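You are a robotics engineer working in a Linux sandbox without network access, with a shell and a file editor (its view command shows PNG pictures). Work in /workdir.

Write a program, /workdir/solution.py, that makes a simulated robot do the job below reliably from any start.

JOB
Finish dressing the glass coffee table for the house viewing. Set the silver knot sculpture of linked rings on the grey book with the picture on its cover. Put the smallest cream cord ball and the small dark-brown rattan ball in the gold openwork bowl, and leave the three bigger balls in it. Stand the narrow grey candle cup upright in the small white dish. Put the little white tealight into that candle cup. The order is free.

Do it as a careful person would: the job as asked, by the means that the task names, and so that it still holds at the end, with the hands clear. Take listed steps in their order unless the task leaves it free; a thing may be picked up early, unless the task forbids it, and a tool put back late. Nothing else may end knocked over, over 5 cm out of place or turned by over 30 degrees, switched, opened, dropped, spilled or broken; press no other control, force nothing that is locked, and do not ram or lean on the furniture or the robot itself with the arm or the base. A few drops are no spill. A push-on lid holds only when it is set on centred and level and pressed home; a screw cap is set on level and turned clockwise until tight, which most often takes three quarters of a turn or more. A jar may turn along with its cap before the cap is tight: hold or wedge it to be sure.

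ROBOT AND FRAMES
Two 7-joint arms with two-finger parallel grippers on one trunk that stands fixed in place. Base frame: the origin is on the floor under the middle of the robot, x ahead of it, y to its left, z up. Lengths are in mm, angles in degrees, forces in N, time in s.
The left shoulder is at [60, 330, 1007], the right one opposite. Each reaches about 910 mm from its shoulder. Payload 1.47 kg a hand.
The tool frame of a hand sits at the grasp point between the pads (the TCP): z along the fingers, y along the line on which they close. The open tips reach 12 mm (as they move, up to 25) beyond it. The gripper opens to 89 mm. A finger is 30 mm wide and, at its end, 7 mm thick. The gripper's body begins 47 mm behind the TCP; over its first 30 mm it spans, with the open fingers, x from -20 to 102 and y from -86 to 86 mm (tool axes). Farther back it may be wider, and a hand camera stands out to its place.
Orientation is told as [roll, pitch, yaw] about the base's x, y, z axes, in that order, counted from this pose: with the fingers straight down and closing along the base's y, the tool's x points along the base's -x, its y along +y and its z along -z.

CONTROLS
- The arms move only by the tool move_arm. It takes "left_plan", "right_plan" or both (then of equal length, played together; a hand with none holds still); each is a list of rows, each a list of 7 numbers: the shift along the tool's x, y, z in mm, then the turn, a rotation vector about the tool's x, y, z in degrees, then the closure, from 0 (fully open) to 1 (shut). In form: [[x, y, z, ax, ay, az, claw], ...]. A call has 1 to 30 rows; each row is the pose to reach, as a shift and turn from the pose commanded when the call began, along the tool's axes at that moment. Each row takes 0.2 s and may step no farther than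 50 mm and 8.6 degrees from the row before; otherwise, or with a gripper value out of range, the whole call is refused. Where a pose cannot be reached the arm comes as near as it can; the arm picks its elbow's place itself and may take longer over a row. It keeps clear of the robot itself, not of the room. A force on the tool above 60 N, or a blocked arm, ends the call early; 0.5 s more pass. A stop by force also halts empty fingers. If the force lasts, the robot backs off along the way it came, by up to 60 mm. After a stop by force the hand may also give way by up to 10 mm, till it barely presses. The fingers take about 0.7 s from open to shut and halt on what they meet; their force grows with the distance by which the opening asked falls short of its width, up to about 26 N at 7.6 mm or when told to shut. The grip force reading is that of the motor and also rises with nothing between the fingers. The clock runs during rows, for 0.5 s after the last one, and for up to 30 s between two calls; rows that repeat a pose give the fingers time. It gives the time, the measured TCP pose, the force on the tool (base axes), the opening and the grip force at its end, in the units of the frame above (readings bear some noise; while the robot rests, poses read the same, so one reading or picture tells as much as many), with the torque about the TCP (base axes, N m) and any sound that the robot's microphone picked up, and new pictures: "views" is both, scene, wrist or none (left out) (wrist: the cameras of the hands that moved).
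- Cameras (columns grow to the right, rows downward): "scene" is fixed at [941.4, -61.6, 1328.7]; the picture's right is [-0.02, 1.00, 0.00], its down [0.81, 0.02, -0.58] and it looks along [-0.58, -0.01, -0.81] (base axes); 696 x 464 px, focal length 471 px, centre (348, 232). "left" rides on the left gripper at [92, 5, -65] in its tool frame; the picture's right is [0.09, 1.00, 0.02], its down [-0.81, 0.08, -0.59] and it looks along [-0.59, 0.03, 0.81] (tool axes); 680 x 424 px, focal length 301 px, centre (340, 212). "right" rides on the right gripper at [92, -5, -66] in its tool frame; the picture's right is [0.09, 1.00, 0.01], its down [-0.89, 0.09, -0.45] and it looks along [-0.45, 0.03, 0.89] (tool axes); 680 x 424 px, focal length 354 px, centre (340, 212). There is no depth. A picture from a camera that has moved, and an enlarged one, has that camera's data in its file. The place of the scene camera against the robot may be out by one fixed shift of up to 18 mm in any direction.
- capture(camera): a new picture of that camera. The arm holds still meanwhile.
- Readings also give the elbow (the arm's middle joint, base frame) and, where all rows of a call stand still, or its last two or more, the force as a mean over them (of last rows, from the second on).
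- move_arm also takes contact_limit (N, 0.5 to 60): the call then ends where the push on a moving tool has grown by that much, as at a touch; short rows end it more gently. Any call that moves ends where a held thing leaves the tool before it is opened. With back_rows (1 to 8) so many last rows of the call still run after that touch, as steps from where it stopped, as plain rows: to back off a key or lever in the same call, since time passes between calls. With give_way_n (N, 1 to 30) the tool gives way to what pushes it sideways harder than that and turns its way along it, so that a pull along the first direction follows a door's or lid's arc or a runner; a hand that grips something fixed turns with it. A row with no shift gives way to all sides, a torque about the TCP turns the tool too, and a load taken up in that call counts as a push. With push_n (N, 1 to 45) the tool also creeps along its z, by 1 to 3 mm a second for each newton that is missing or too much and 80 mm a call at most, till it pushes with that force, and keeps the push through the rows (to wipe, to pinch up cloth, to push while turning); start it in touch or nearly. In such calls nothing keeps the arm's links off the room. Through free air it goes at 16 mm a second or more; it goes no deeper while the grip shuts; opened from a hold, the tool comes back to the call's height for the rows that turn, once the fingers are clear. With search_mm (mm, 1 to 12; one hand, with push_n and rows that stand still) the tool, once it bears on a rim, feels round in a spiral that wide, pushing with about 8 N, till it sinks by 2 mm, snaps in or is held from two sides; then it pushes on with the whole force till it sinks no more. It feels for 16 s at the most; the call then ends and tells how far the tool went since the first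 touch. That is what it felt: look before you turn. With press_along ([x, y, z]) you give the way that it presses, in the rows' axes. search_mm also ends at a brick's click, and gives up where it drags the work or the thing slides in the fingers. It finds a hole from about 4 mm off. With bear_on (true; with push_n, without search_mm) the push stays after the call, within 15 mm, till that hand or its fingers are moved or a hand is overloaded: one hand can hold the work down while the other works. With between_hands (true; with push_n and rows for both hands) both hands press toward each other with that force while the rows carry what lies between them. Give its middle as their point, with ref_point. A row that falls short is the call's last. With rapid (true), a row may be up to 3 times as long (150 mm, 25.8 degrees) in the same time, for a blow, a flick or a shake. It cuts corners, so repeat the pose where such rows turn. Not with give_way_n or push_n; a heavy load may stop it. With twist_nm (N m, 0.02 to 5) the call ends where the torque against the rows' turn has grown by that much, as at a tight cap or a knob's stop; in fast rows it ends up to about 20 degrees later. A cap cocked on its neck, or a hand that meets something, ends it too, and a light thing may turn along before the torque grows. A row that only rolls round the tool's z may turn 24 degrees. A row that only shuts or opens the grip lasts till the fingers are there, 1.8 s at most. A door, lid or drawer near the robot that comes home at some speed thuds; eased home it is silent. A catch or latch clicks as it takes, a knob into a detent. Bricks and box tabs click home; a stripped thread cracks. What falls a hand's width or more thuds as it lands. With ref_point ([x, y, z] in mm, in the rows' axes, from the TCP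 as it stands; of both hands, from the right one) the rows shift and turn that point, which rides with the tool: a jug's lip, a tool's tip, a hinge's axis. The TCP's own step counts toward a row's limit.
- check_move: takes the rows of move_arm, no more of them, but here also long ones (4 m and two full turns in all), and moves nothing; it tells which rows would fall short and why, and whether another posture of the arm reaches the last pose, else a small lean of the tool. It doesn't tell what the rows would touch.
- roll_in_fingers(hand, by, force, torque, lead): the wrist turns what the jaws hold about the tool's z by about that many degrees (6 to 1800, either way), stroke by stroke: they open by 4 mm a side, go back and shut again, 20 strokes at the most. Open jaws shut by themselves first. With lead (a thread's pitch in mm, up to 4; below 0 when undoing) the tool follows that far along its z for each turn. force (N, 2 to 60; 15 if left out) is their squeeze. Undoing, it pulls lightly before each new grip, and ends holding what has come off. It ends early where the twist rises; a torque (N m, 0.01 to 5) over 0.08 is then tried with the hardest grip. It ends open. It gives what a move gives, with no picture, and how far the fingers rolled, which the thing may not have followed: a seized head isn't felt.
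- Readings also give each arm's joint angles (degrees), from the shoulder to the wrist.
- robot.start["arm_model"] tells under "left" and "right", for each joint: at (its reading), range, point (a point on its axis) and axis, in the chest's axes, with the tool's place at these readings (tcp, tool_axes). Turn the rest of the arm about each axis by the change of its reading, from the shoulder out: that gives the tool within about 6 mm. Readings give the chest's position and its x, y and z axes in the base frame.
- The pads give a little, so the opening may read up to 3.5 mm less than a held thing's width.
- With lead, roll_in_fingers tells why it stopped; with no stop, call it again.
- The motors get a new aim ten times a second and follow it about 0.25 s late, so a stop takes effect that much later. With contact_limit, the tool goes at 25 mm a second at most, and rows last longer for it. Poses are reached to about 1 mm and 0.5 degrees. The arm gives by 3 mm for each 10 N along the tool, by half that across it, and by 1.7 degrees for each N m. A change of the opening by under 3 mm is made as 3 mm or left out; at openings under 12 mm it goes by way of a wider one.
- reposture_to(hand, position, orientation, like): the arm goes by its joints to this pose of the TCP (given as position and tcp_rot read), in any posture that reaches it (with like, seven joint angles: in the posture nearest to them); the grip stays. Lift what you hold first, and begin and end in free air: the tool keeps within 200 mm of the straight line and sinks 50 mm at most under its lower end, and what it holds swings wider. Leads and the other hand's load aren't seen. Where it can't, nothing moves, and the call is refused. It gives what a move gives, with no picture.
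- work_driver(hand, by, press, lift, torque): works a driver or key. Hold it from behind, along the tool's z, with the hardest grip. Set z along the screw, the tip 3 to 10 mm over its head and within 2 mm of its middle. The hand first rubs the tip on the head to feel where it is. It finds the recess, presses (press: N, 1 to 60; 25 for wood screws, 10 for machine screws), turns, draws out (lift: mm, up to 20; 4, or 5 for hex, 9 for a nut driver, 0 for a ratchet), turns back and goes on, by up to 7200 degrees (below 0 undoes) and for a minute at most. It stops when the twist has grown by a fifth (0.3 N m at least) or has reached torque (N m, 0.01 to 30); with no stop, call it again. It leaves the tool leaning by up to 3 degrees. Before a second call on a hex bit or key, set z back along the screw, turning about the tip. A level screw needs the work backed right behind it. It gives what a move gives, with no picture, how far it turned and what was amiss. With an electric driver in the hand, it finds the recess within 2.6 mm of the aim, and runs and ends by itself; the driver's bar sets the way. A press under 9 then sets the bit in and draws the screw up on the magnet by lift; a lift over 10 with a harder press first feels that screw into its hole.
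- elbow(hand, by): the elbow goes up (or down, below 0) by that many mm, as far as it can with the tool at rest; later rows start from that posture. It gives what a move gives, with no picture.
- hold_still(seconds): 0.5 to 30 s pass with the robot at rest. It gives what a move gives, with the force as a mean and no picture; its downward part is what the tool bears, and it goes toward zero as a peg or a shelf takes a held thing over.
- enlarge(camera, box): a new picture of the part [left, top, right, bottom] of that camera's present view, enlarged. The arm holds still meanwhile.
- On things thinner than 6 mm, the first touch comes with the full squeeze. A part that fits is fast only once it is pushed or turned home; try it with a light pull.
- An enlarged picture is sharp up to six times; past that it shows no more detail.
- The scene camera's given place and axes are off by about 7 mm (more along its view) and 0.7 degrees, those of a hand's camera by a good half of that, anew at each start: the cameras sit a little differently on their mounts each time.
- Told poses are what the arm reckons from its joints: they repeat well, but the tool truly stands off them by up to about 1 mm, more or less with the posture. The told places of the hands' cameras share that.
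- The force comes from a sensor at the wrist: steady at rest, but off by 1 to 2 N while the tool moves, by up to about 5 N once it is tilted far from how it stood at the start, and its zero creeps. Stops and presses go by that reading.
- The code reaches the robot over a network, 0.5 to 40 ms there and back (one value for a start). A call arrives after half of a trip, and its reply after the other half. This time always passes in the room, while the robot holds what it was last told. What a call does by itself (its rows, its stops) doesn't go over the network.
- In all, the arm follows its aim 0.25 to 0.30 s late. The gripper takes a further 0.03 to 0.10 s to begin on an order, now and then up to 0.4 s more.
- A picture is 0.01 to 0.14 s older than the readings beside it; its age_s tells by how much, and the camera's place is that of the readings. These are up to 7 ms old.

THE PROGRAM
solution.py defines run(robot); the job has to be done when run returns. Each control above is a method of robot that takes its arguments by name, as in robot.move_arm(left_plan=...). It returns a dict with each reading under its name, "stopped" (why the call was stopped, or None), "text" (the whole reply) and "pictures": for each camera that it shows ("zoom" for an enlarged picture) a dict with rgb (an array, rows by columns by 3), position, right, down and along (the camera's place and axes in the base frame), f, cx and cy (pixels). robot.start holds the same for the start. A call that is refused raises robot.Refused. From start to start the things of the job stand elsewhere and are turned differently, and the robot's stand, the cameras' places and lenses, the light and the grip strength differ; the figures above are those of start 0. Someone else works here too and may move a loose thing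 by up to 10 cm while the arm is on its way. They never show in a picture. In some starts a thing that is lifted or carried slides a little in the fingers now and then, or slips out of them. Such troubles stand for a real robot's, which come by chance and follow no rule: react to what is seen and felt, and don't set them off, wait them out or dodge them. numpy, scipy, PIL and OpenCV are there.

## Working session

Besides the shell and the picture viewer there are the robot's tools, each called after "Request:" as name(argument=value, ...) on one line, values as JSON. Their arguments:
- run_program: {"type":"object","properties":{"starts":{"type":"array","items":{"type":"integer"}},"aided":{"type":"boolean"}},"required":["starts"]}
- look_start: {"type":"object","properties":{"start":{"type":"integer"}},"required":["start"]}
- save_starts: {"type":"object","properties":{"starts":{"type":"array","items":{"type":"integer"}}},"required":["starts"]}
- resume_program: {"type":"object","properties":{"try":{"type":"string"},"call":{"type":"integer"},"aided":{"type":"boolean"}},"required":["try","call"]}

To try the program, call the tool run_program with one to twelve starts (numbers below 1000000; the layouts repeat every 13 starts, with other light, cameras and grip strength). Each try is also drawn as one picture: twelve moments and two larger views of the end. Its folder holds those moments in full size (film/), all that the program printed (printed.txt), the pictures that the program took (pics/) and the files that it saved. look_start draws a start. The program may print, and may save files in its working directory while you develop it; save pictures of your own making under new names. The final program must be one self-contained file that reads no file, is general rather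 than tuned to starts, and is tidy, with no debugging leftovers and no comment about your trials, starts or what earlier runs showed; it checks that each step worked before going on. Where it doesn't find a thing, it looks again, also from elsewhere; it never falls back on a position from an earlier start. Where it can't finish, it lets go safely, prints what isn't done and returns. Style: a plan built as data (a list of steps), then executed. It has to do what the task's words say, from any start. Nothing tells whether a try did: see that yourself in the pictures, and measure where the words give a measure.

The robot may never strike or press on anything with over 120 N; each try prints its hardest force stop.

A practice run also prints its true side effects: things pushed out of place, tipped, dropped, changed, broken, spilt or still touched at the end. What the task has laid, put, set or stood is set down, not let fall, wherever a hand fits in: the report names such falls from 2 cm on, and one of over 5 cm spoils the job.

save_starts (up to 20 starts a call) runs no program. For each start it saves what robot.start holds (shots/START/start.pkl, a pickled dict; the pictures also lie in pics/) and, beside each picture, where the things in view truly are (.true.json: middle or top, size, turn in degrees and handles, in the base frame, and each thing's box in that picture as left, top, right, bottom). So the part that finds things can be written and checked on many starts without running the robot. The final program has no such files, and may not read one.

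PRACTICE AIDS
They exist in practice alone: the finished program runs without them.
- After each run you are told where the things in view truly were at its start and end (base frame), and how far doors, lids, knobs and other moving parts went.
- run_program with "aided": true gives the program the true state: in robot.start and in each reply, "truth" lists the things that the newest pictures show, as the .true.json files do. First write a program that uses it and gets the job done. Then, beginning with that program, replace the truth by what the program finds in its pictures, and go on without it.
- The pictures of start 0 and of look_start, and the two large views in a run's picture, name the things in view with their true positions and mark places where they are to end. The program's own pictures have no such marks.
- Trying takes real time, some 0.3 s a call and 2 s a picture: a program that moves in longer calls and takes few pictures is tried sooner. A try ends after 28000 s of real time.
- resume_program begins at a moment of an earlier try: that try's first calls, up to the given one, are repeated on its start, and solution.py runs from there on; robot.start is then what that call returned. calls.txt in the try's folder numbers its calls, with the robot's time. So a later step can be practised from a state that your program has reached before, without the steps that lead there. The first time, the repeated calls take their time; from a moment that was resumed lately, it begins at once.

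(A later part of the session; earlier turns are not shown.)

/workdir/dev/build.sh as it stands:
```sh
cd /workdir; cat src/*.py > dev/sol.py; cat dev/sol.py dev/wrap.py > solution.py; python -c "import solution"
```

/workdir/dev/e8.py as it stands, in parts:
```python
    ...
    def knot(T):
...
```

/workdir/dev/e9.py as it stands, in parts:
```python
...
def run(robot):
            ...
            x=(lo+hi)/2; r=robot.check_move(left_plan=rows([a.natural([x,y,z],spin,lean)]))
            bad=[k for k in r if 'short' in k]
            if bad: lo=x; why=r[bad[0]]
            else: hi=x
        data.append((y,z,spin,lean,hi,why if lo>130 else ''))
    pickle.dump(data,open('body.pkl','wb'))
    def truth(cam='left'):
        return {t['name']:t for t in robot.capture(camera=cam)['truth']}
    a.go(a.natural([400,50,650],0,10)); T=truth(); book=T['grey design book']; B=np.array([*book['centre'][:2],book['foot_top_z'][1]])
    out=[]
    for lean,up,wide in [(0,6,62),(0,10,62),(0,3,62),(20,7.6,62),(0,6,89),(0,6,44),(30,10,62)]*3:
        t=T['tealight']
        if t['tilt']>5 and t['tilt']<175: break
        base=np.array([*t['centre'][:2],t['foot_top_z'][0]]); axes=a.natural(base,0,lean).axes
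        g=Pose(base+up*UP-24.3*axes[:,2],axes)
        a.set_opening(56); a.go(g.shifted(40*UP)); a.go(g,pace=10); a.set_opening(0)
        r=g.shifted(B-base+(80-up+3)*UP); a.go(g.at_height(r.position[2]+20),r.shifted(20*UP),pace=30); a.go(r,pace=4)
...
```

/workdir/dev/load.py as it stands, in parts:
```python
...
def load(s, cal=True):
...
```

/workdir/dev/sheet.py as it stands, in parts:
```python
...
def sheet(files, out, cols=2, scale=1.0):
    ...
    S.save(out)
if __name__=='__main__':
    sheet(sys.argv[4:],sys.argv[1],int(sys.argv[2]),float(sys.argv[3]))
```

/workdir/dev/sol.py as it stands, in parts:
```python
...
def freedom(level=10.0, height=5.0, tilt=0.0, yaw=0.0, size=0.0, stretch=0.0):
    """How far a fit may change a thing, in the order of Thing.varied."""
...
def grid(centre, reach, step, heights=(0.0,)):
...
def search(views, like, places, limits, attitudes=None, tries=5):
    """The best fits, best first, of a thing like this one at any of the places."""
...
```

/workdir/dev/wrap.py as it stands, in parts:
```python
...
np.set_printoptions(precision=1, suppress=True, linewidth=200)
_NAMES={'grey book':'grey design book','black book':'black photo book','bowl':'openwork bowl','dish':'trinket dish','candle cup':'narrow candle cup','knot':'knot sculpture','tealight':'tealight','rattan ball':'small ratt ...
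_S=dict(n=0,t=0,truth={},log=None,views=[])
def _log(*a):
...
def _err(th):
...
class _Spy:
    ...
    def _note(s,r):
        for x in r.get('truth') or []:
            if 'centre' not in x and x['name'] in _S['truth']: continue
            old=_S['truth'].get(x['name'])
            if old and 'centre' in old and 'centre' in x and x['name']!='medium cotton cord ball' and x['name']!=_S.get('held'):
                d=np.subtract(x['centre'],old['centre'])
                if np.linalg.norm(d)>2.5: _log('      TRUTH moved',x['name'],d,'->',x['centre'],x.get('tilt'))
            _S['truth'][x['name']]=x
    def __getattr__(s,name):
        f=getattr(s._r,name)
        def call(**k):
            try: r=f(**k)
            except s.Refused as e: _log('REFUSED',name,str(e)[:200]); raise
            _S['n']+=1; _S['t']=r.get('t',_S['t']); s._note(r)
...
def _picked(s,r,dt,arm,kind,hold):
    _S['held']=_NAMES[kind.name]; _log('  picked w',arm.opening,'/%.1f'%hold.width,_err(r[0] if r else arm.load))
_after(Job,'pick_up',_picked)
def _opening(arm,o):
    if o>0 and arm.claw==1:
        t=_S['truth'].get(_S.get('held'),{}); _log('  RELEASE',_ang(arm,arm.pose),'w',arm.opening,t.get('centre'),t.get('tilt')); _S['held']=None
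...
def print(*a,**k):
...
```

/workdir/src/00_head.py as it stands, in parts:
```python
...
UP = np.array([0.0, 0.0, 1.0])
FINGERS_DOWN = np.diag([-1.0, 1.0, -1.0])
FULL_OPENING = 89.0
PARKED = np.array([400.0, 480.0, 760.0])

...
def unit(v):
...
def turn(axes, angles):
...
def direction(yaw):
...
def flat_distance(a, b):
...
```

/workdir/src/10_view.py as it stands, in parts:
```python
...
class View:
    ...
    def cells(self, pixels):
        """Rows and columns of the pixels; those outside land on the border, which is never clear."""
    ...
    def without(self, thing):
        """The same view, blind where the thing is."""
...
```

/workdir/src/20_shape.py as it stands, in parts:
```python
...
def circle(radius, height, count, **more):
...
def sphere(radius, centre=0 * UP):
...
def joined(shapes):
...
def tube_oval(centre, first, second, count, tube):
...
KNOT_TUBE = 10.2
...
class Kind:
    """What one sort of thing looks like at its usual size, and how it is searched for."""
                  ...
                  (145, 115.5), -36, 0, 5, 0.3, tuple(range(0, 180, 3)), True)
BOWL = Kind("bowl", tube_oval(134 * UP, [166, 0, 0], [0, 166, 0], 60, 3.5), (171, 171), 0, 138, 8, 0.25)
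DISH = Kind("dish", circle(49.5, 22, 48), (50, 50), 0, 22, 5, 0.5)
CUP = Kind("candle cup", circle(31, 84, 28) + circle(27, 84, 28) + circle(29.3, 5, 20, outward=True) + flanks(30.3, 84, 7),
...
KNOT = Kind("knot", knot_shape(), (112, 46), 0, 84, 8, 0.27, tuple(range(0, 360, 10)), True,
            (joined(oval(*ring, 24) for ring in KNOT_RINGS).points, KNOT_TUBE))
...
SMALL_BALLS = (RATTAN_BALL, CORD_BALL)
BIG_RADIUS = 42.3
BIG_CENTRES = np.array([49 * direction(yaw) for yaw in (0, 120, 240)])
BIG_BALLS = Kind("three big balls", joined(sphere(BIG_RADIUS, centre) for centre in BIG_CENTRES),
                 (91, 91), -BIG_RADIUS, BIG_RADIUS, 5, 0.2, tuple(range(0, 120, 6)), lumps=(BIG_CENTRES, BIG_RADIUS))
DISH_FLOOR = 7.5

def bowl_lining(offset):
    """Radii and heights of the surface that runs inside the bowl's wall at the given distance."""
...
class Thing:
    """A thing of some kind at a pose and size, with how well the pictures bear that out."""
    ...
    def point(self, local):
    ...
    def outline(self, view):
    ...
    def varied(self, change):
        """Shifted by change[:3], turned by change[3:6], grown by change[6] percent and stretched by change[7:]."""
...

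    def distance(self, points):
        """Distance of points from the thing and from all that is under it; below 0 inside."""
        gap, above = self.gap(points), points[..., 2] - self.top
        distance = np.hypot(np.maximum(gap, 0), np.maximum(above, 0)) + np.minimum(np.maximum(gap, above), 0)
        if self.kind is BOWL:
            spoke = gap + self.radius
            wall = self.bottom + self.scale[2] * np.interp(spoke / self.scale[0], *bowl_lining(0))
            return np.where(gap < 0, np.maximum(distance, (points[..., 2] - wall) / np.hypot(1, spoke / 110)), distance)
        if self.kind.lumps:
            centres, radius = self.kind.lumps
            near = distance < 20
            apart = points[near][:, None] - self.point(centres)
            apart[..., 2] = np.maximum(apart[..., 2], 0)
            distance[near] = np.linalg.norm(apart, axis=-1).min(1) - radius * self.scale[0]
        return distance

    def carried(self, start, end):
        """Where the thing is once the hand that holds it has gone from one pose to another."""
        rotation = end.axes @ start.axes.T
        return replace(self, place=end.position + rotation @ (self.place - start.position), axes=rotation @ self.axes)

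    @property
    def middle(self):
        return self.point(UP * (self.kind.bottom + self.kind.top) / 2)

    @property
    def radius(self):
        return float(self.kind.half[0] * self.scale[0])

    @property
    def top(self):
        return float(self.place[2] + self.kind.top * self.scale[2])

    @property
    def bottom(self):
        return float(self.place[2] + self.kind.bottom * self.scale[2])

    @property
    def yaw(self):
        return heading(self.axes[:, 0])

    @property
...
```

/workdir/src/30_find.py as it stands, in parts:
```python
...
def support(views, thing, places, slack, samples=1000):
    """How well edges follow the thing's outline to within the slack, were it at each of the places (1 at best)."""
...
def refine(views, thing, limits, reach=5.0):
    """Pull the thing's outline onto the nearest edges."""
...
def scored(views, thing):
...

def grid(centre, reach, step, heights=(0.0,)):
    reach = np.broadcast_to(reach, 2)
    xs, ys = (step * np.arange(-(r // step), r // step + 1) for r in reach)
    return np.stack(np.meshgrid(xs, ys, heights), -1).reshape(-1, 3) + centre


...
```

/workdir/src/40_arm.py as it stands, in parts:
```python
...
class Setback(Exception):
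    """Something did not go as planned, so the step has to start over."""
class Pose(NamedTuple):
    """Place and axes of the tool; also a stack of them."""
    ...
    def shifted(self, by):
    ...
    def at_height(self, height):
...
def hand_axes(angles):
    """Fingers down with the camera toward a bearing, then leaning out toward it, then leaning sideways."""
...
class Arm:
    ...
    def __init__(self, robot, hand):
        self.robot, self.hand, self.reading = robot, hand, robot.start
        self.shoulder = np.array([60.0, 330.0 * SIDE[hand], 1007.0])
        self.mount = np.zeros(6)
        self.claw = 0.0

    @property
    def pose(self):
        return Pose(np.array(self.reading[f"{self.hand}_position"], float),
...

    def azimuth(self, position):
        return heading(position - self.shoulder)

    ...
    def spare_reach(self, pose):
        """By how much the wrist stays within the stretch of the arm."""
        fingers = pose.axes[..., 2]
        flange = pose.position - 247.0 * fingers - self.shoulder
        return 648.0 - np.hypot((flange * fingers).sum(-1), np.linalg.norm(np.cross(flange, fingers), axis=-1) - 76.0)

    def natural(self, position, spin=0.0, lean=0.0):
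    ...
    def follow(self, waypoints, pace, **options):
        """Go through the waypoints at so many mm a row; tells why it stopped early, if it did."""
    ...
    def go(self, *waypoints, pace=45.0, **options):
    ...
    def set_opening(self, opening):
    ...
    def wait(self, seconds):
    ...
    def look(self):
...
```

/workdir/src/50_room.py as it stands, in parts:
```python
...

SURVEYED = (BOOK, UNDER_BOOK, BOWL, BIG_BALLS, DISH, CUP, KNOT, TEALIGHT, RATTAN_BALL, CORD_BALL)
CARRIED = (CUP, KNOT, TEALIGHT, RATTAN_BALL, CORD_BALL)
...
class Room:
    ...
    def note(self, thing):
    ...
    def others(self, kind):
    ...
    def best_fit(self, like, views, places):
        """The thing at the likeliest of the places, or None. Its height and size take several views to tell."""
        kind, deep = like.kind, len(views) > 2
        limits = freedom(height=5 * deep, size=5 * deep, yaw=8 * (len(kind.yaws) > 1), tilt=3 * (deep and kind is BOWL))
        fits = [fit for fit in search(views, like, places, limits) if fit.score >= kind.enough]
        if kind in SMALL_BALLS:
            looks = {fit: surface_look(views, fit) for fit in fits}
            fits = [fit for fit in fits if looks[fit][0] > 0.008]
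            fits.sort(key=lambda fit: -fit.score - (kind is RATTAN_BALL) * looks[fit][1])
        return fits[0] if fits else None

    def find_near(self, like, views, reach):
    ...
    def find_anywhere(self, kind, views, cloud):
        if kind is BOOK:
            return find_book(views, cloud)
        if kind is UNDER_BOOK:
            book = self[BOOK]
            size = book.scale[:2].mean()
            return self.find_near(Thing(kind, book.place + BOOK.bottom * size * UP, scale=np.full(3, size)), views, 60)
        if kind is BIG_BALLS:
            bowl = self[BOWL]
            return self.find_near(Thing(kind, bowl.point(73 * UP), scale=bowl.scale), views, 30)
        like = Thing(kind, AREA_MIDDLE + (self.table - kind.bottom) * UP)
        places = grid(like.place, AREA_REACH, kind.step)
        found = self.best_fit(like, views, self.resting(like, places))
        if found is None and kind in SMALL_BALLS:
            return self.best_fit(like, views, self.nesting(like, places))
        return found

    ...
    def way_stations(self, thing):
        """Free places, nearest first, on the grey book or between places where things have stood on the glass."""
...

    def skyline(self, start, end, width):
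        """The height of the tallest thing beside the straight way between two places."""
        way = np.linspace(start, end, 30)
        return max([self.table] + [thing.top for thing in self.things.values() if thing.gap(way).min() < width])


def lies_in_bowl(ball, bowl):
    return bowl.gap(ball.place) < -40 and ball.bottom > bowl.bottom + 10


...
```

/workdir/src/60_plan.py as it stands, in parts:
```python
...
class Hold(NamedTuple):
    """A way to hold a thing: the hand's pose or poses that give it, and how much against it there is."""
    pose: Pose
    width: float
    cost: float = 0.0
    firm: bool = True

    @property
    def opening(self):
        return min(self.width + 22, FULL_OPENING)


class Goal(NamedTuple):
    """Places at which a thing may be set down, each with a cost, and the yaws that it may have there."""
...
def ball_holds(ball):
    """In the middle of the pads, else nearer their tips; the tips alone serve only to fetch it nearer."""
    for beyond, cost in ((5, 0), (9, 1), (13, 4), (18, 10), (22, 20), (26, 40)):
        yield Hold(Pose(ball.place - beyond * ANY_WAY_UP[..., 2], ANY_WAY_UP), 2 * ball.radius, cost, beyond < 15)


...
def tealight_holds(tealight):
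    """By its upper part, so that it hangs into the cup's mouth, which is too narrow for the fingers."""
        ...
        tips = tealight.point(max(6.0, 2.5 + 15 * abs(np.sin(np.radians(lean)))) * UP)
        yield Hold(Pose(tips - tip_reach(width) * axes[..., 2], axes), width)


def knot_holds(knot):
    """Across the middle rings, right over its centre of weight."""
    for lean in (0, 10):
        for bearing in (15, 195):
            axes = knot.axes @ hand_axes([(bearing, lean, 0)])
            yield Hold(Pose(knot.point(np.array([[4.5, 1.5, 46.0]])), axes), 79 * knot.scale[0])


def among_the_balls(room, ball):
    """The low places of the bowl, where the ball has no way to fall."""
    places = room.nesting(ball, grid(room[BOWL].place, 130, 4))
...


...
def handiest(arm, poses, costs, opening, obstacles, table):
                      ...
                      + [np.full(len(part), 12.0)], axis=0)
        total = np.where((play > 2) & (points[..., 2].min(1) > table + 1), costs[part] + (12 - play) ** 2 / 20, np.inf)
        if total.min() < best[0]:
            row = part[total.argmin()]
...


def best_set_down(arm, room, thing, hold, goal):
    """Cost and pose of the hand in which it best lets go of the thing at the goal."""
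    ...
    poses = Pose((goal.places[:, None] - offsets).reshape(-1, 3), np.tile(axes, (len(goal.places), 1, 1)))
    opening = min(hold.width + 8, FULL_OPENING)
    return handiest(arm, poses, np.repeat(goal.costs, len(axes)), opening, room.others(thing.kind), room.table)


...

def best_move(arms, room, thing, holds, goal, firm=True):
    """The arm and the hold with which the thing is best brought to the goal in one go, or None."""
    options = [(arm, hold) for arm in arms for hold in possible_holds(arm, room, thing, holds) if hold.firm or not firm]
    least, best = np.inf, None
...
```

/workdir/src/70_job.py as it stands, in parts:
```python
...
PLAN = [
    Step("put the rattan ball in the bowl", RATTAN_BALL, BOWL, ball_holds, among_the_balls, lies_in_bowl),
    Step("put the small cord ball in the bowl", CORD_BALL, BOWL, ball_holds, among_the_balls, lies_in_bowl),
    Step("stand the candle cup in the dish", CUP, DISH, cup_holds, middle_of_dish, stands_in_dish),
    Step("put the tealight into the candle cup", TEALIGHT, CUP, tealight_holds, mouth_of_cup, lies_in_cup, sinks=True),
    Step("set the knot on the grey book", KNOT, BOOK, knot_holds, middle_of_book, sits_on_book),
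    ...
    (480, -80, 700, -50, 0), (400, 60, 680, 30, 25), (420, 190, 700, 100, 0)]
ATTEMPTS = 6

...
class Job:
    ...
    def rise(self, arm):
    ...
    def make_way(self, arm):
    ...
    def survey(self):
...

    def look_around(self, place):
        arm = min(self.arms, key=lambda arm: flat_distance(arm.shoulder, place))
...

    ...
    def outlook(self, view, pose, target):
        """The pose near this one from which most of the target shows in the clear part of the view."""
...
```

View /workdir/dev/a.png

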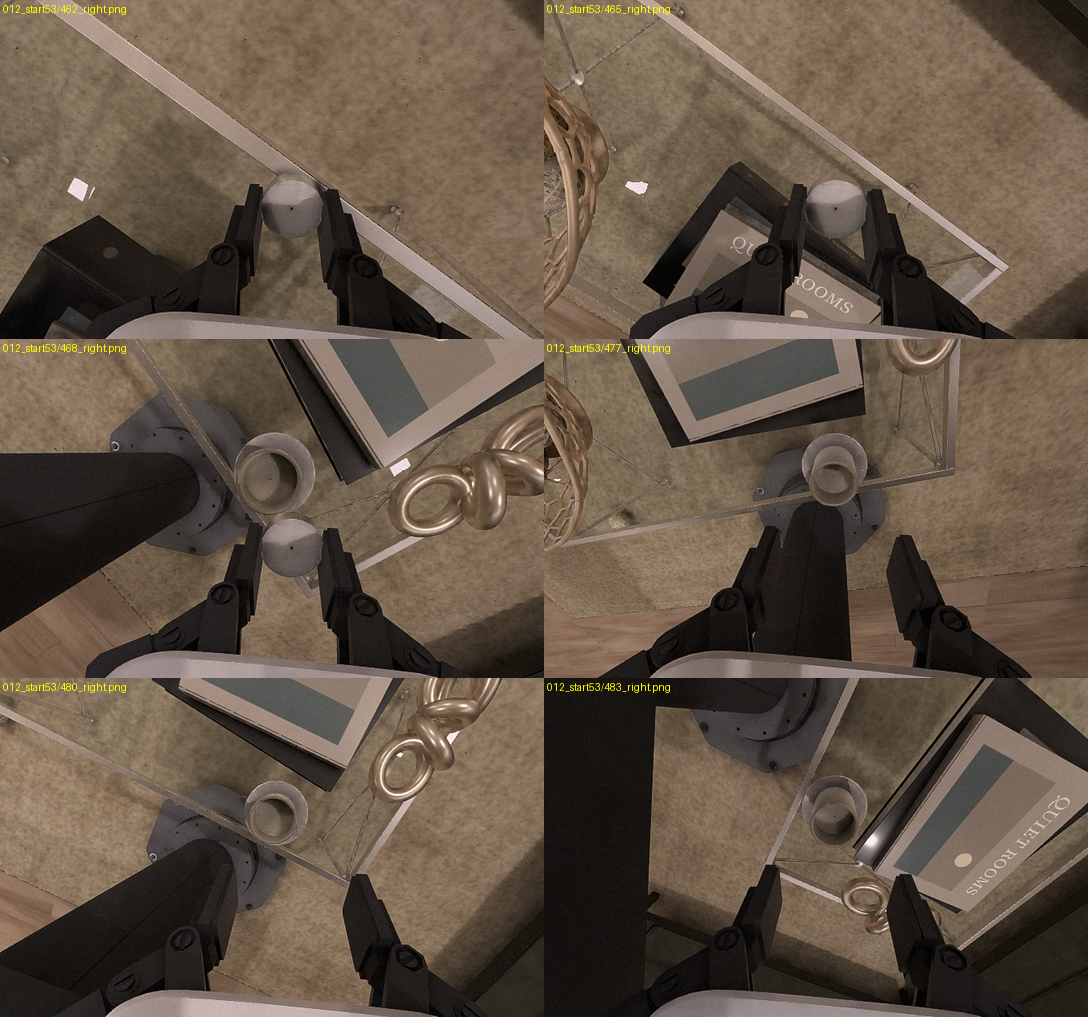

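```bash
cd /workdir/dev
python - <<'E'
import pickle,numpy as np
D=pickle.load(open('../runs/014_start0/body.pkl','rb'))
for i in range(0,len(D),9):
    print(D[i][:2],' '.join('%3d%s'%(d[4],'b' if 'body' in str(d[5]) else ('j' if d[5] else ' ')) for d in D[i:i+9]))
print(set(str(d[5])[:60] for d in D if 'body' not in str(d[5])))
print(D[40][5])
E
```

```text
(280, 420) 205b 205b 190b 205b 265b 325b 205b 242b 272b
(280, 500) 212b 205b 205b 205b 265b 362b 205b 242b 280b
(280, 590) 220b 220b 220b 227b 250b 317j 212b 227b 257b
(140, 420) 205b 152b 137  205b 250b 310b 205b 265b 302b
(140, 500) 205b 175b 137  205b 250b 317b 205b 257b 310b
(140, 590) 227b 220b 205b 212b 235b 272b 220b 250b 280b
(0, 420) 205b 152b 137  205b 235b 250b 205b 265b 310b
(0, 500) 205b 167b 137  205b 235b 272b 205b 265b 325b
(0, 590) 242b 227b 212b 220b 235b 257b 220b 250b 295b
(-100, 420) 205b 145b 137  205b 227b 242b 205b 272b 310b
(-100, 500) 205b 167b 137  212b 227b 257b 205b 265b 332b
(-100, 590) 250b 235b 212b 220b 235b 250b 220b 250b 295b
{'', 'row 1 (row 1: joint 5 at its end (1 is at the shoulder); sho'}
row 1 (row 1: the arm would meet the robot's body; short by 4.0 mm and 0.0 degrees; no clear posture reaches the last pose from here; it does with the tool turned by [-10.0, 10.0, -4.0] degrees about the base axes)
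```

```bash
cd /workdir
python - <<'E'
p='src/20_shape.py'; s=open(p).read()
a=s.index('BOWL = Kind('); b=s.index('DISH = Kind(')
s=s[:a]+'''BIG_BALLS = np.array([49 * direction(yaw) + 73 * UP for yaw in (0, 120, 240)])
BOWL = Kind("bowl", circle(166, 134, 40, tube=3.5) + joined(sphere(42.3, centre) for centre in BIG_BALLS),
            (173, 173), 0, 139, 8, 0.25, tuple(range(0, 120, 10)), lumps=(BIG_BALLS, 42.3))
'''+s[b:]
a=s.index('BIG_RADIUS = 42.3'); b=s.index('DISH_FLOOR =')
s=s[:a]+s[b:]
a=s.index('    def distance(self'); b=s.index('    def carried(')
s=s[:a]+'''    def distance(self, points):
        """Distance of points from the thing and from all that is under it; below 0 inside."""
        gap, above = self.gap(points), points[..., 2] - self.top
        distance = block = np.hypot(np.maximum(gap, 0), np.maximum(above, 0)) + np.minimum(np.maximum(gap, above), 0)
        if self.kind.lumps:
            centres, radius = self.kind.lumps
            apart = points[block < 20][:, None] - self.point(centres)
            apart[..., 2] = np.maximum(apart[..., 2], 0)
            distance = block.copy()
            distance[block < 20] = np.linalg.norm(apart, axis=-1).min(1) - radius * self.scale[0]
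        if self.kind is BOWL:
            spoke = gap + self.radius
            wall = self.bottom + self.scale[2] * np.interp(spoke / self.scale[0], *bowl_lining(0))
            distance = np.minimum(distance, np.maximum(block, (points[..., 2] - wall) / np.hypot(1, spoke / 110)))
        return distance

'''+s[b:]
open(p,'w').write(s)
p='src/50_room.py'; s=open(p).read()
s=s.replace('BOWL, BIG_BALLS, DISH','BOWL, DISH')
s=s.replace('''        if kind is BIG_BALLS:
            bowl = self[BOWL]
            return self.find_near(Thing(kind, bowl.point(73 * UP), scale=bowl.scale), views, 30)
''','')
open(p,'w').write(s)
E
sh dev/build.sh; cd dev; cat > t5.py <<'E'
from load import *
from sheet import sheet
def draw(v,th):
    im=v.rgb.copy()
    for p in th.outline(v)[0]: cv2.circle(im,tuple(np.rint(p).astype(int).tolist()),1,(255,0,0),-1)
    return im
def run(s):
    V,T,cloud,m=load(s); t=T['openwork bowl']; tz=t['foot_top_z'][0]; c=np.array([*t['centre'][:2],tz]); o=[]
    trio=joined(sphere(42.3, centre) for centre in BIG_BALLS)
    for shape in (BOWL.shape, circle(166,134,40,tube=-3.5)+trio, tube_oval(134*UP,[166,0,0],[0,166,0],20,3.5)+trio, trio):
        k=replace(BOWL,shape=shape); t0=time.time()
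        f=search(V,Thing(k,c),grid(c+[3,3,0],100,8),freedom(size=5,yaw=8)); b=f[0]
        o.append('%.2f %s k%.3f'%(b.score,(b.place-c),b.scale[0]/(t['size'][0]/342)))
    v=max(V,key=lambda v:v.clear[v.cells(b.outline(v)[0])].mean()-np.linalg.norm(v.eye-c)/1000)
    return '%d '%s+' | '.join(o), draw(v,replace(b,kind=replace(BOWL,shape=tube_oval(134*UP,[166,0,0],[0,166,0],60,3.5)+trio)))
if __name__=='__main__':
    from multiprocessing import Pool
    R=Pool(2).map(run,range(39,52))
    for r in R: print(r[0])
    sheet([R[i][1] for i in (0,3,7,10)],'a.png',2,1.0)
E
OMP_NUM_THREADS=1 python t5.py
```

```text
39 0.32 [ 2.1 -3.9  1.7] k0.967 | 0.36 [-3.4 -3.4  1. ] k0.972 | 0.32 [-3.6 -3.4  0.6] k0.973 | 0.36 [ 2.  -2.9  3.3] k0.959
40 0.36 [-4.   1.2  3.4] k0.987 | 0.44 [-3.6  1.3  3.3] k0.984 | 0.39 [-3.9  1.5  3.2] k0.986 | 0.40 [-3.4  0.6  4. ] k0.986
41 0.41 [ 1.6  1.  -0.5] k1.009 | 0.44 [1.4 1.1 0.2] k1.005 | 0.42 [ 1.5  1.1 -0.3] k1.008 | 0.45 [0.8 0.3 0.5] k0.994
42 0.33 [ 2.1  1.9 -0.1] k0.993 | 0.42 [2.3 1.7 0.7] k0.984 | 0.37 [2.2 1.7 0.2] k0.988 | 0.39 [1.8 1.5 0.7] k0.980
43 0.33 [ 2.7 -3.7 -0. ] k1.002 | 0.43 [1.7 2.2 1. ] k0.993 | 0.38 [1.8 2.  0.9] k0.996 | 0.40 [1.6 1.6 2.4] k0.983
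44 0.33 [ 2.  -3.8  0.5] k1.002 | 0.41 [1.9 1.7 0.7] k0.994 | 0.37 [1.8 1.6 0.3] k0.997 | 0.38 [1.4 1.3 0.8] k0.993
45 0.37 [-4.8 -3.6 -0.7] k1.015 | 0.51 [-2.7  0.7  1.4] k0.994 | 0.46 [-2.9  0.6  1.4] k0.998 | 0.46 [-2.4  0.3  1.4] k0.996
46 0.34 [ 2.3 -3.2 -1.1] k1.036 | 0.34 [2.2 2.1 0.7] k1.020 | 0.31 [2.5 2.2 0.4] k1.029 | 0.29 [ 2.1 -3.2  0. ] k1.022
47 0.35 [ 2.6  3.5 -0.3] k1.003 | 0.40 [2.7 3.6 0.3] k0.995 | 0.37 [ 2.7  3.6 -0. ] k0.999 | 0.34 [2.7 3.6 0.3] k0.996
48 0.37 [ 1.3 -3.3 -2.2] k1.004 | 0.38 [ 1.7  2.3 -1. ] k1.000 | 0.36 [ 1.9  2.3 -1.1] k1.003 | 0.37 [ 0.8 -2.5 -2.2] k0.997
49 0.34 [ 1.6 -3.9  1.9] k0.985 | 0.45 [0.8 1.3 1.4] k0.982 | 0.41 [0.7 1.3 1.2] k0.983 | 0.41 [0.5 1.  1.2] k0.986
50 0.45 [0.5 1.8 0.4] k1.009 | 0.47 [-2.3  1.8  2.3] k0.991 | 0.44 [-2.3  1.9  1.8] k0.995 | 0.46 [0.4 1.3 1.4] k1.001
51 0.31 [-4.4  2.3  0. ] k0.990 | 0.37 [-3.8  2.1  0.6] k0.986 | 0.34 [-4.   2.2  0.6] k0.985 | 0.33 [-3.9  1.8  1.3] k0.979
```

View /workdir/dev/a.png

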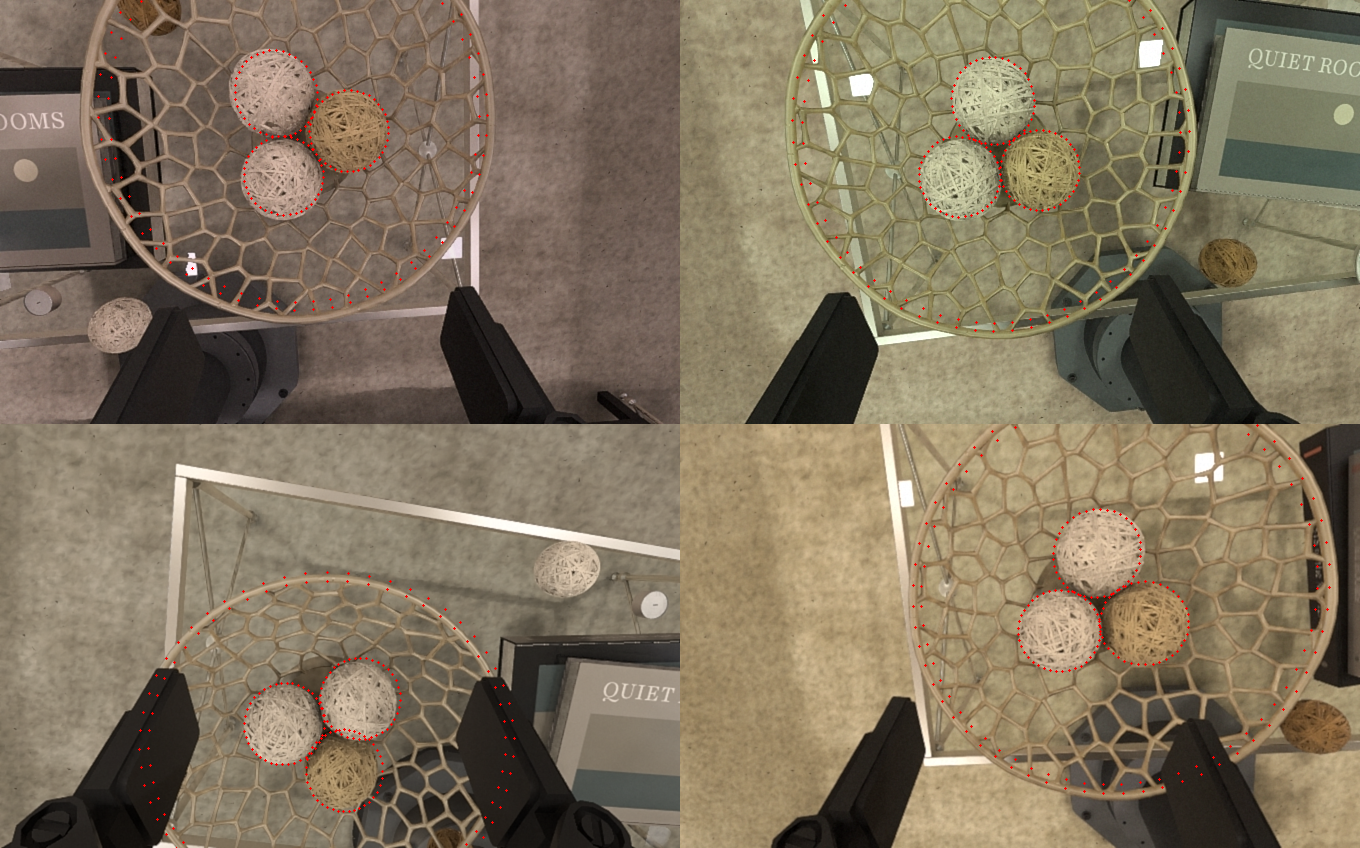

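```bash
cd /workdir && python - <<'E'
def edit(p,*pairs):
    s=open(p).read()
    for a,b in pairs:
        assert a in s,(p,a); s=s.replace(a,b)
    open(p,'w').write(s)
def between(p,a,b,new):
    s=open(p).read(); i=s.index(a); j=s.index(b,i) if b else len(s); open(p,'w').write(s[:i]+new+s[j:])
import inspect
open('dev/ed.py','w').write('''def edit(p,*pairs):
    p='/workdir/'+p; s=open(p).read()
    for a,b in pairs:
        assert a in s,(p,a); s=s.replace(a,b)
    open(p,'w').write(s)
def between(p,a,b,new):
    p='/workdir/'+p; s=open(p).read(); i=s.index(a); j=s.index(b,i) if b else len(s); open(p,'w').write(s[:i]+new+s[j:])
''')
edit('src/20_shape.py',('circle(166, 134, 40, tube=3.5)','circle(166, 134, 60, tube=-3.5)'))
edit('src/30_find.py',('''def grid(centre''','''def polish(views, thing, limits):
    """Try places, yaws and sizes close by as well, since the nearest edges may be those of a texture or a gleam."""
    best = thing
    for step in (2.0, 1.0):
        places = grid(best.place, 2 * step, step, step * np.arange(-1, 2) if limits[2] else [0.0])
        yaws, sizes = (1.3 * step * np.arange(-1, 2) if limits[k] else [0.0] for k in (5, 6))
        variants = [best.varied(np.r_[np.zeros(5), yaw, size, np.zeros(3)]) for yaw in yaws for size in sizes]
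        scores = np.array([support(views, variant, places, 0.6 * step, 130) for variant in variants])
        variant, place = np.unravel_index(scores.argmax(), scores.shape)
        best = replace(variants[variant], place=places[place])
    return max(thing, scored(views, refine(views, best, limits, 1.5)), key=lambda fit: fit.score)


def grid(centre'''))
edit('src/50_room.py',('return fits[0] if fits else None','return polish(views, fits[0], limits) if fits else None'),
 (', tilt=3 * (deep and kind is BOWL))',')'))
edit('src/40_arm.py',('''        self.claw = 0.0

''','''        self.claw = 0.0
        self.load = None  # the thing in the fingers and the hand's pose, both as of the same moment

'''),('''    def azimuth(self''','''    @property
    def held(self):
        return self.load and self.load[0].carried(self.load[1], self.pose)

    @held.setter
    def held(self, thing):
        self.load = thing and (thing, self.pose)

    @property
    def is_gripping(self):
        return self.opening > max(FULL_OPENING * (1 - self.claw) + 1.5, 8)

    def azimuth(self'''),
('''        """By how much the wrist stays within the stretch of the arm."""
        fingers = pose.axes[..., 2]
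        flange = pose.position - 247.0 * fingers - self.shoulder
        return 648.0 - np.hypot((flange * fingers).sum(-1), np.linalg.norm(np.cross(flange, fingers), axis=-1) - 76.0)
''','''        """By how much the wrist stays within the stretch of the arm and ahead of the robot's chest."""
        fingers = pose.axes[..., 2]
        flange = pose.position - 247.0 * fingers - self.shoulder
        stretch = np.hypot((flange * fingers).sum(-1), np.linalg.norm(np.cross(flange, fingers), axis=-1) - 76.0)
        return np.minimum(648.0 - stretch, flange[..., 0] - 150.0 - 60.0 * np.maximum(fingers[..., 0], 0))
'''))
edit('src/60_plan.py',('''    cost: float = 0.0
    firm: bool = True

    @property
    def opening(self):
        return min(self.width + 22, FULL_OPENING)
''','''    cost: float = 0.0
    good: bool = True    # else it serves only to fetch the thing nearer
    play: float = 22.0   # how much wider than the thing the fingers open

    @property
    def opening(self):
        return min(self.width + self.play, FULL_OPENING)
'''),('''In the middle of the pads, else nearer their tips; the tips alone serve only to fetch it nearer.''','''In the middle of the pads; nearer their tips where the ball lies too far off for that.'''),
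('''axes), width)
''','''axes), width, good=abs(lean) <= 5)
'''),('goal, firm=True','goal, fussy=True'),('if hold.firm or not firm','if hold.good or not fussy'),
('''        total = np.where((play > 2) & (points[..., 2].min(1) > table + 1), costs[part] + (12 - play) ** 2 / 20, np.inf)
''','''        clear = (play > 2) & (points[..., 2].min(1) > table + 1) & (points[..., 0].min(1) > CHEST_FRONT)
        total = np.where(clear, costs[part] + (12 - play) ** 2 / 20, np.inf)
'''),('opening = min(hold.width + 8, FULL_OPENING)','opening = min(hold.width + 10, hold.opening)'))
between('src/60_plan.py','def knot_holds','def among_the','''def knot_holds(knot):
    """By the top of the middle ring, under which it hangs level; the pads lie along that ring's slant."""
    for bearing, slant in ((110, -10), (290, 10)):
        for lean in (-10, 0, 10):
            axes = knot.axes @ hand_axes([(bearing, lean, slant)])
            top = knot.point(np.array([14.0, 3.5, 62.7]))
            yield Hold(Pose(top - 14 * axes[..., 2], axes), 2 * KNOT_TUBE * knot.scale[0], abs(lean) / 5, play=8)


''')
edit('src/00_head.py',('PARKED =','CHEST_FRONT = 168.0\nPARKED ='))
between('src/70_job.py','    def look_around(',None,'''    def outlook(self, arm, poses, target):
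        """Views of the target from about these poses, shifted so that the held thing does not hide it."""
        blinkered = arm.held and arm.look().without(arm.held)

        def merit(pose, shift):
            outline, _ = target.carried(pose.shifted(shift), blinkered.pose).outline(blinkered)
            shown = blinkered.clear[blinkered.cells(outline)].mean()
            return shown - np.linalg.norm(shift) / 500 - (arm.spare_reach(pose.shifted(shift)) < 20)

        for pose in poses:
            if blinkered:
                pose = pose.shifted(max(grid(0 * UP, 90, 30), key=lambda shift: merit(pose, shift)))
            arm.go(pose, pace=30 if arm.held else 45)
            yield arm.look()

    def look_around(self, thing):
        arm = min(self.arms, key=lambda arm: (not arm.held, flat_distance(arm.shoulder, thing.place)))
        self.make_way(arm)
        lean = np.clip((thing.place[0] - 300) / 10, 0, 28)
        poses = [arm.natural(thing.place, *stance) for stance in ((-65, lean / 4), (0, lean), (65, lean / 4))]
        poses = [pose.shifted(pose.axes @ [50, 0, -200]).at_height(max(self.travel_height, thing.top + 140)) for pose in poses]
        poses = [pose.shifted([max(270 - pose.position[0], 0), 0, 0]) for pose in poses]
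        return [view.without(arm.held) if arm.held else view for view in self.outlook(arm, poses, thing)]

    def look_near(self, kind, reach):
        """Look closely, from several sides, where the thing was last; tells whether it was found."""
        known = self.room.things.get(kind)
        found = known and self.room.find_near(known, self.look_around(known), reach)
        if found:
            self.room.note(found)
        return bool(found)

    def confirm(self, kind, view):
        """Correct the thing's place by the view; False unless it is still about where it was."""
        known = self.room[kind]
        found = self.room.find_near(known, [view], 15)
        rival = self.room.find_near(known, [view], 110)
        if not found or flat_distance(found.place, known.place) > 12 or (rival and rival.score > found.score + 0.1):
            return False
        self.room.note(found)
        return True

    def choose(self, step):
        """The arm, the hold and the way station, if it takes one, for the next move of the step's thing."""
        room, thing = self.room, self.room[step.thing]
        goal = step.goal(room, thing)
        move = best_move(self.arms, room, thing, step.holds, goal)
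        if move:
            return *move, None
        for place in room.way_stations(thing):
            station = Goal(place[None])
            farther = replace(thing, place=place + 8 * unit(thing.place - place) * [1, 1, 0])
            if all(best_move(self.arms, room, there, step.holds, goal) for there in (farther, replace(thing, place=place))):
                move = best_move(self.arms, room, thing, step.holds, station, fussy=False)
                if move:
                    return *move, station
        raise Setback(f"neither arm can bring the {thing.kind.name} there")

    def pick_up(self, arm, kind, hold):
        planned = self.room[kind]
        self.make_way(arm)
        arm.set_opening(FULL_OPENING)
        grip = hold.pose
        for height in (self.travel_height, planned.top + 50):
            arm.go(grip.at_height(height))
            if not self.confirm(kind, arm.look()):
                raise Setback(f"the {kind.name} is not where it was")
            thing = self.room[kind]
            rotation = turn("z", (thing.yaw - planned.yaw) * kind.boxy)
            grip = Pose(thing.place + rotation @ (hold.pose.position - planned.place), rotation @ hold.pose.axes)
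        arm.set_opening(hold.opening)
        arm.go(grip.at_height(planned.top + 35))
        arm.go(grip, pace=4, contact_limit=12 if kind is KNOT else 5)
        arm.set_opening(hold.width - 16 if kind in SMALL_BALLS else 0)
        if not arm.is_gripping or arm.opening > hold.width + 7:
            raise Setback(f"the fingers did not close on the {kind.name}")
        arm.held = refine([arm.look()], thing, freedom(level=3, height=0, yaw=2 * kind.boxy), 4)

    def carry(self, arm, hold, step, station):
        """Bring the held thing over its place, low but clear of everything; gives the pose in which to let go."""
        def rest():
            _, pose = best_set_down(arm, self.room, arm.held, hold._replace(pose=arm.pose), station or step.goal(self.room, arm.held))
            if not pose:
                raise Setback(f"the hand has no room at the {step.target.name}")
            return pose

        end = rest()
        hang = max(arm.pose.position[2] - arm.held.bottom, 35)
        height = self.room.skyline(arm.held, end.position) + hang + 25
        arm.go(arm.pose.shifted(12 * UP), pace=4)
        arm.go(arm.pose.at_height(height), pace=25)
        if not station:
            view, = self.outlook(arm, [end.at_height(height)], self.room[step.target])
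            if not self.confirm(step.target, view.without(arm.held)) and not self.look_near(step.target, 150):
                raise Setback(f"the {step.target.name} is not where it was")
            end = rest()
        arm.go(end.at_height(max(height, arm.pose.position[2])), end.shifted(25 * UP), pace=25)
        return end

    def set_down(self, arm, hold, rest):
        """Lower the held thing until its weight has left the hand, then let go."""
        arm.wait(0.5)
        weight = max(-arm.reading[f"{arm.hand}_contact_force"][2], 0)
        if not (arm.follow([rest.shifted(4 * UP)], 3, contact_limit=max(3.0, weight))
                or arm.follow([rest.shifted(-12 * UP)], 0.7, contact_limit=max(2.5, weight))):
            raise Setback(f"nothing was felt under the {arm.held.kind.name}")
        self.let_go(arm, min(hold.width + 12, hold.opening))

    def let_go(self, arm, opening):
        if arm.held:
            self.room.note(arm.held)
        arm.held = None
        arm.set_opening(opening)
        self.rise(arm)
        arm.set_opening(FULL_OPENING)

    def transfer(self, step):
        arm, hold, station = self.choose(step)
        self.pick_up(arm, step.thing, hold)
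        rest = self.carry(arm, hold, step, station)
        sinks = step.sinks and not station
        if sinks:
            arm.go(rest, pace=2, contact_limit=3)
            self.let_go(arm, FULL_OPENING)
        else:
            self.set_down(arm, hold, rest)
        if not self.look_near(step.thing, 80) and not sinks:
            raise Setback(f"the {step.thing.name} did not stay where it was put")

    def recover(self, step):
        for arm in self.arms:
            if arm.held and arm.is_gripping:
                arm.follow([arm.pose.at_height(self.room.table + 20)], 4, contact_limit=4)
            self.let_go(arm, arm.opening + 25)
        if not self.look_near(step.thing, 150):
            self.survey()

    def is_done(self, step):
        things = self.room.things
        return step.thing in things and step.target in things and step.done(things[step.thing], things[step.target])

    def carry_out(self, step):
        for _ in range(ATTEMPTS):
            if self.is_done(step):
                return
            try:
                self.transfer(step)
            except Setback as setback:
                print(f"{step.text}: {setback}")
                self.recover(step)


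def run(robot):
    job = Job(robot)
    job.survey()
    for step in PLAN:
        job.carry_out(step)
    job.make_way(None)
    for step in PLAN:
        if not job.is_done(step):
            print(f"not done: {step.text}")
''')
edit('src/70_job.py',('ATTEMPTS = 6','ATTEMPTS = 4'))
between('src/50_room.py','    def skyline(','def lies_in_bowl','''    def skyline(self, thing, end):
        """The height of the tallest thing beside the straight way of a thing to a place."""
        way = np.linspace(thing.place, end, 30)
        return max([self.table] + [other.top for other in self.others(thing.kind) if other.gap(way).min() < 150])


''')
edit('dev/wrap.py',("_err(r[0] if r else arm.load))","arm.reading[arm.hand+'_finger_force'],_err(arm.held)); _S['arm']=arm.hand; _S['inhand']=None"),
("if o>0 and arm.claw==1:","if _S.get('held') and _S['arm']==arm.hand:"),
("""            _S['truth'][x['name']]=x
""","""            _S['truth'][x['name']]=x
            if x['name']==_S.get('held') and 'centre' in x and 'left_position' in r:
                h=_S['arm']; R=turn('xyz',r[h+'_tcp_rot'])@FINGERS_DOWN; c=np.r_[(np.array(x['centre'])-r[h+'_position'])@R,x['tilt']/2*('ball' not in x['name'])]
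                if _S['inhand'] is None: _S['inhand']=c
                if np.linalg.norm(c-_S['inhand'])>2.5: _log('      TRUTH slid',x['name'],(c-_S['inhand'])[:3],'tilt',x['tilt'],'at',x['centre'],'w',r[h+'_width']); _S['inhand']=c
"""))
E
cat > dev/sum.py <<'E'
import sys,glob,re
pat=sys.argv[2] if len(sys.argv)>2 else 'PRINT|slid|TRUTH moved|!!|REFUSED|Error|None$'
for d in sorted(glob.glob(f'/workdir/runs/{sys.argv[1]}*'),key=lambda d:int(d.split('start')[-1])):
    s=int(d.split('start')[-1]); L=open(d+'/log.txt').read().split('\n')
    print('==',d.split('/')[-1],'L%d'%(s%13),L[-2])
    for l in L:
        if re.search(pat,l) and not (len(sys.argv)<3 and re.search('CHOOSE|heard thud|fit tealight 3 v.*None',l)): print(re.sub(r' +',' ',l)[:170])
E
sh dev/build.sh
```

```text
(no output)
```

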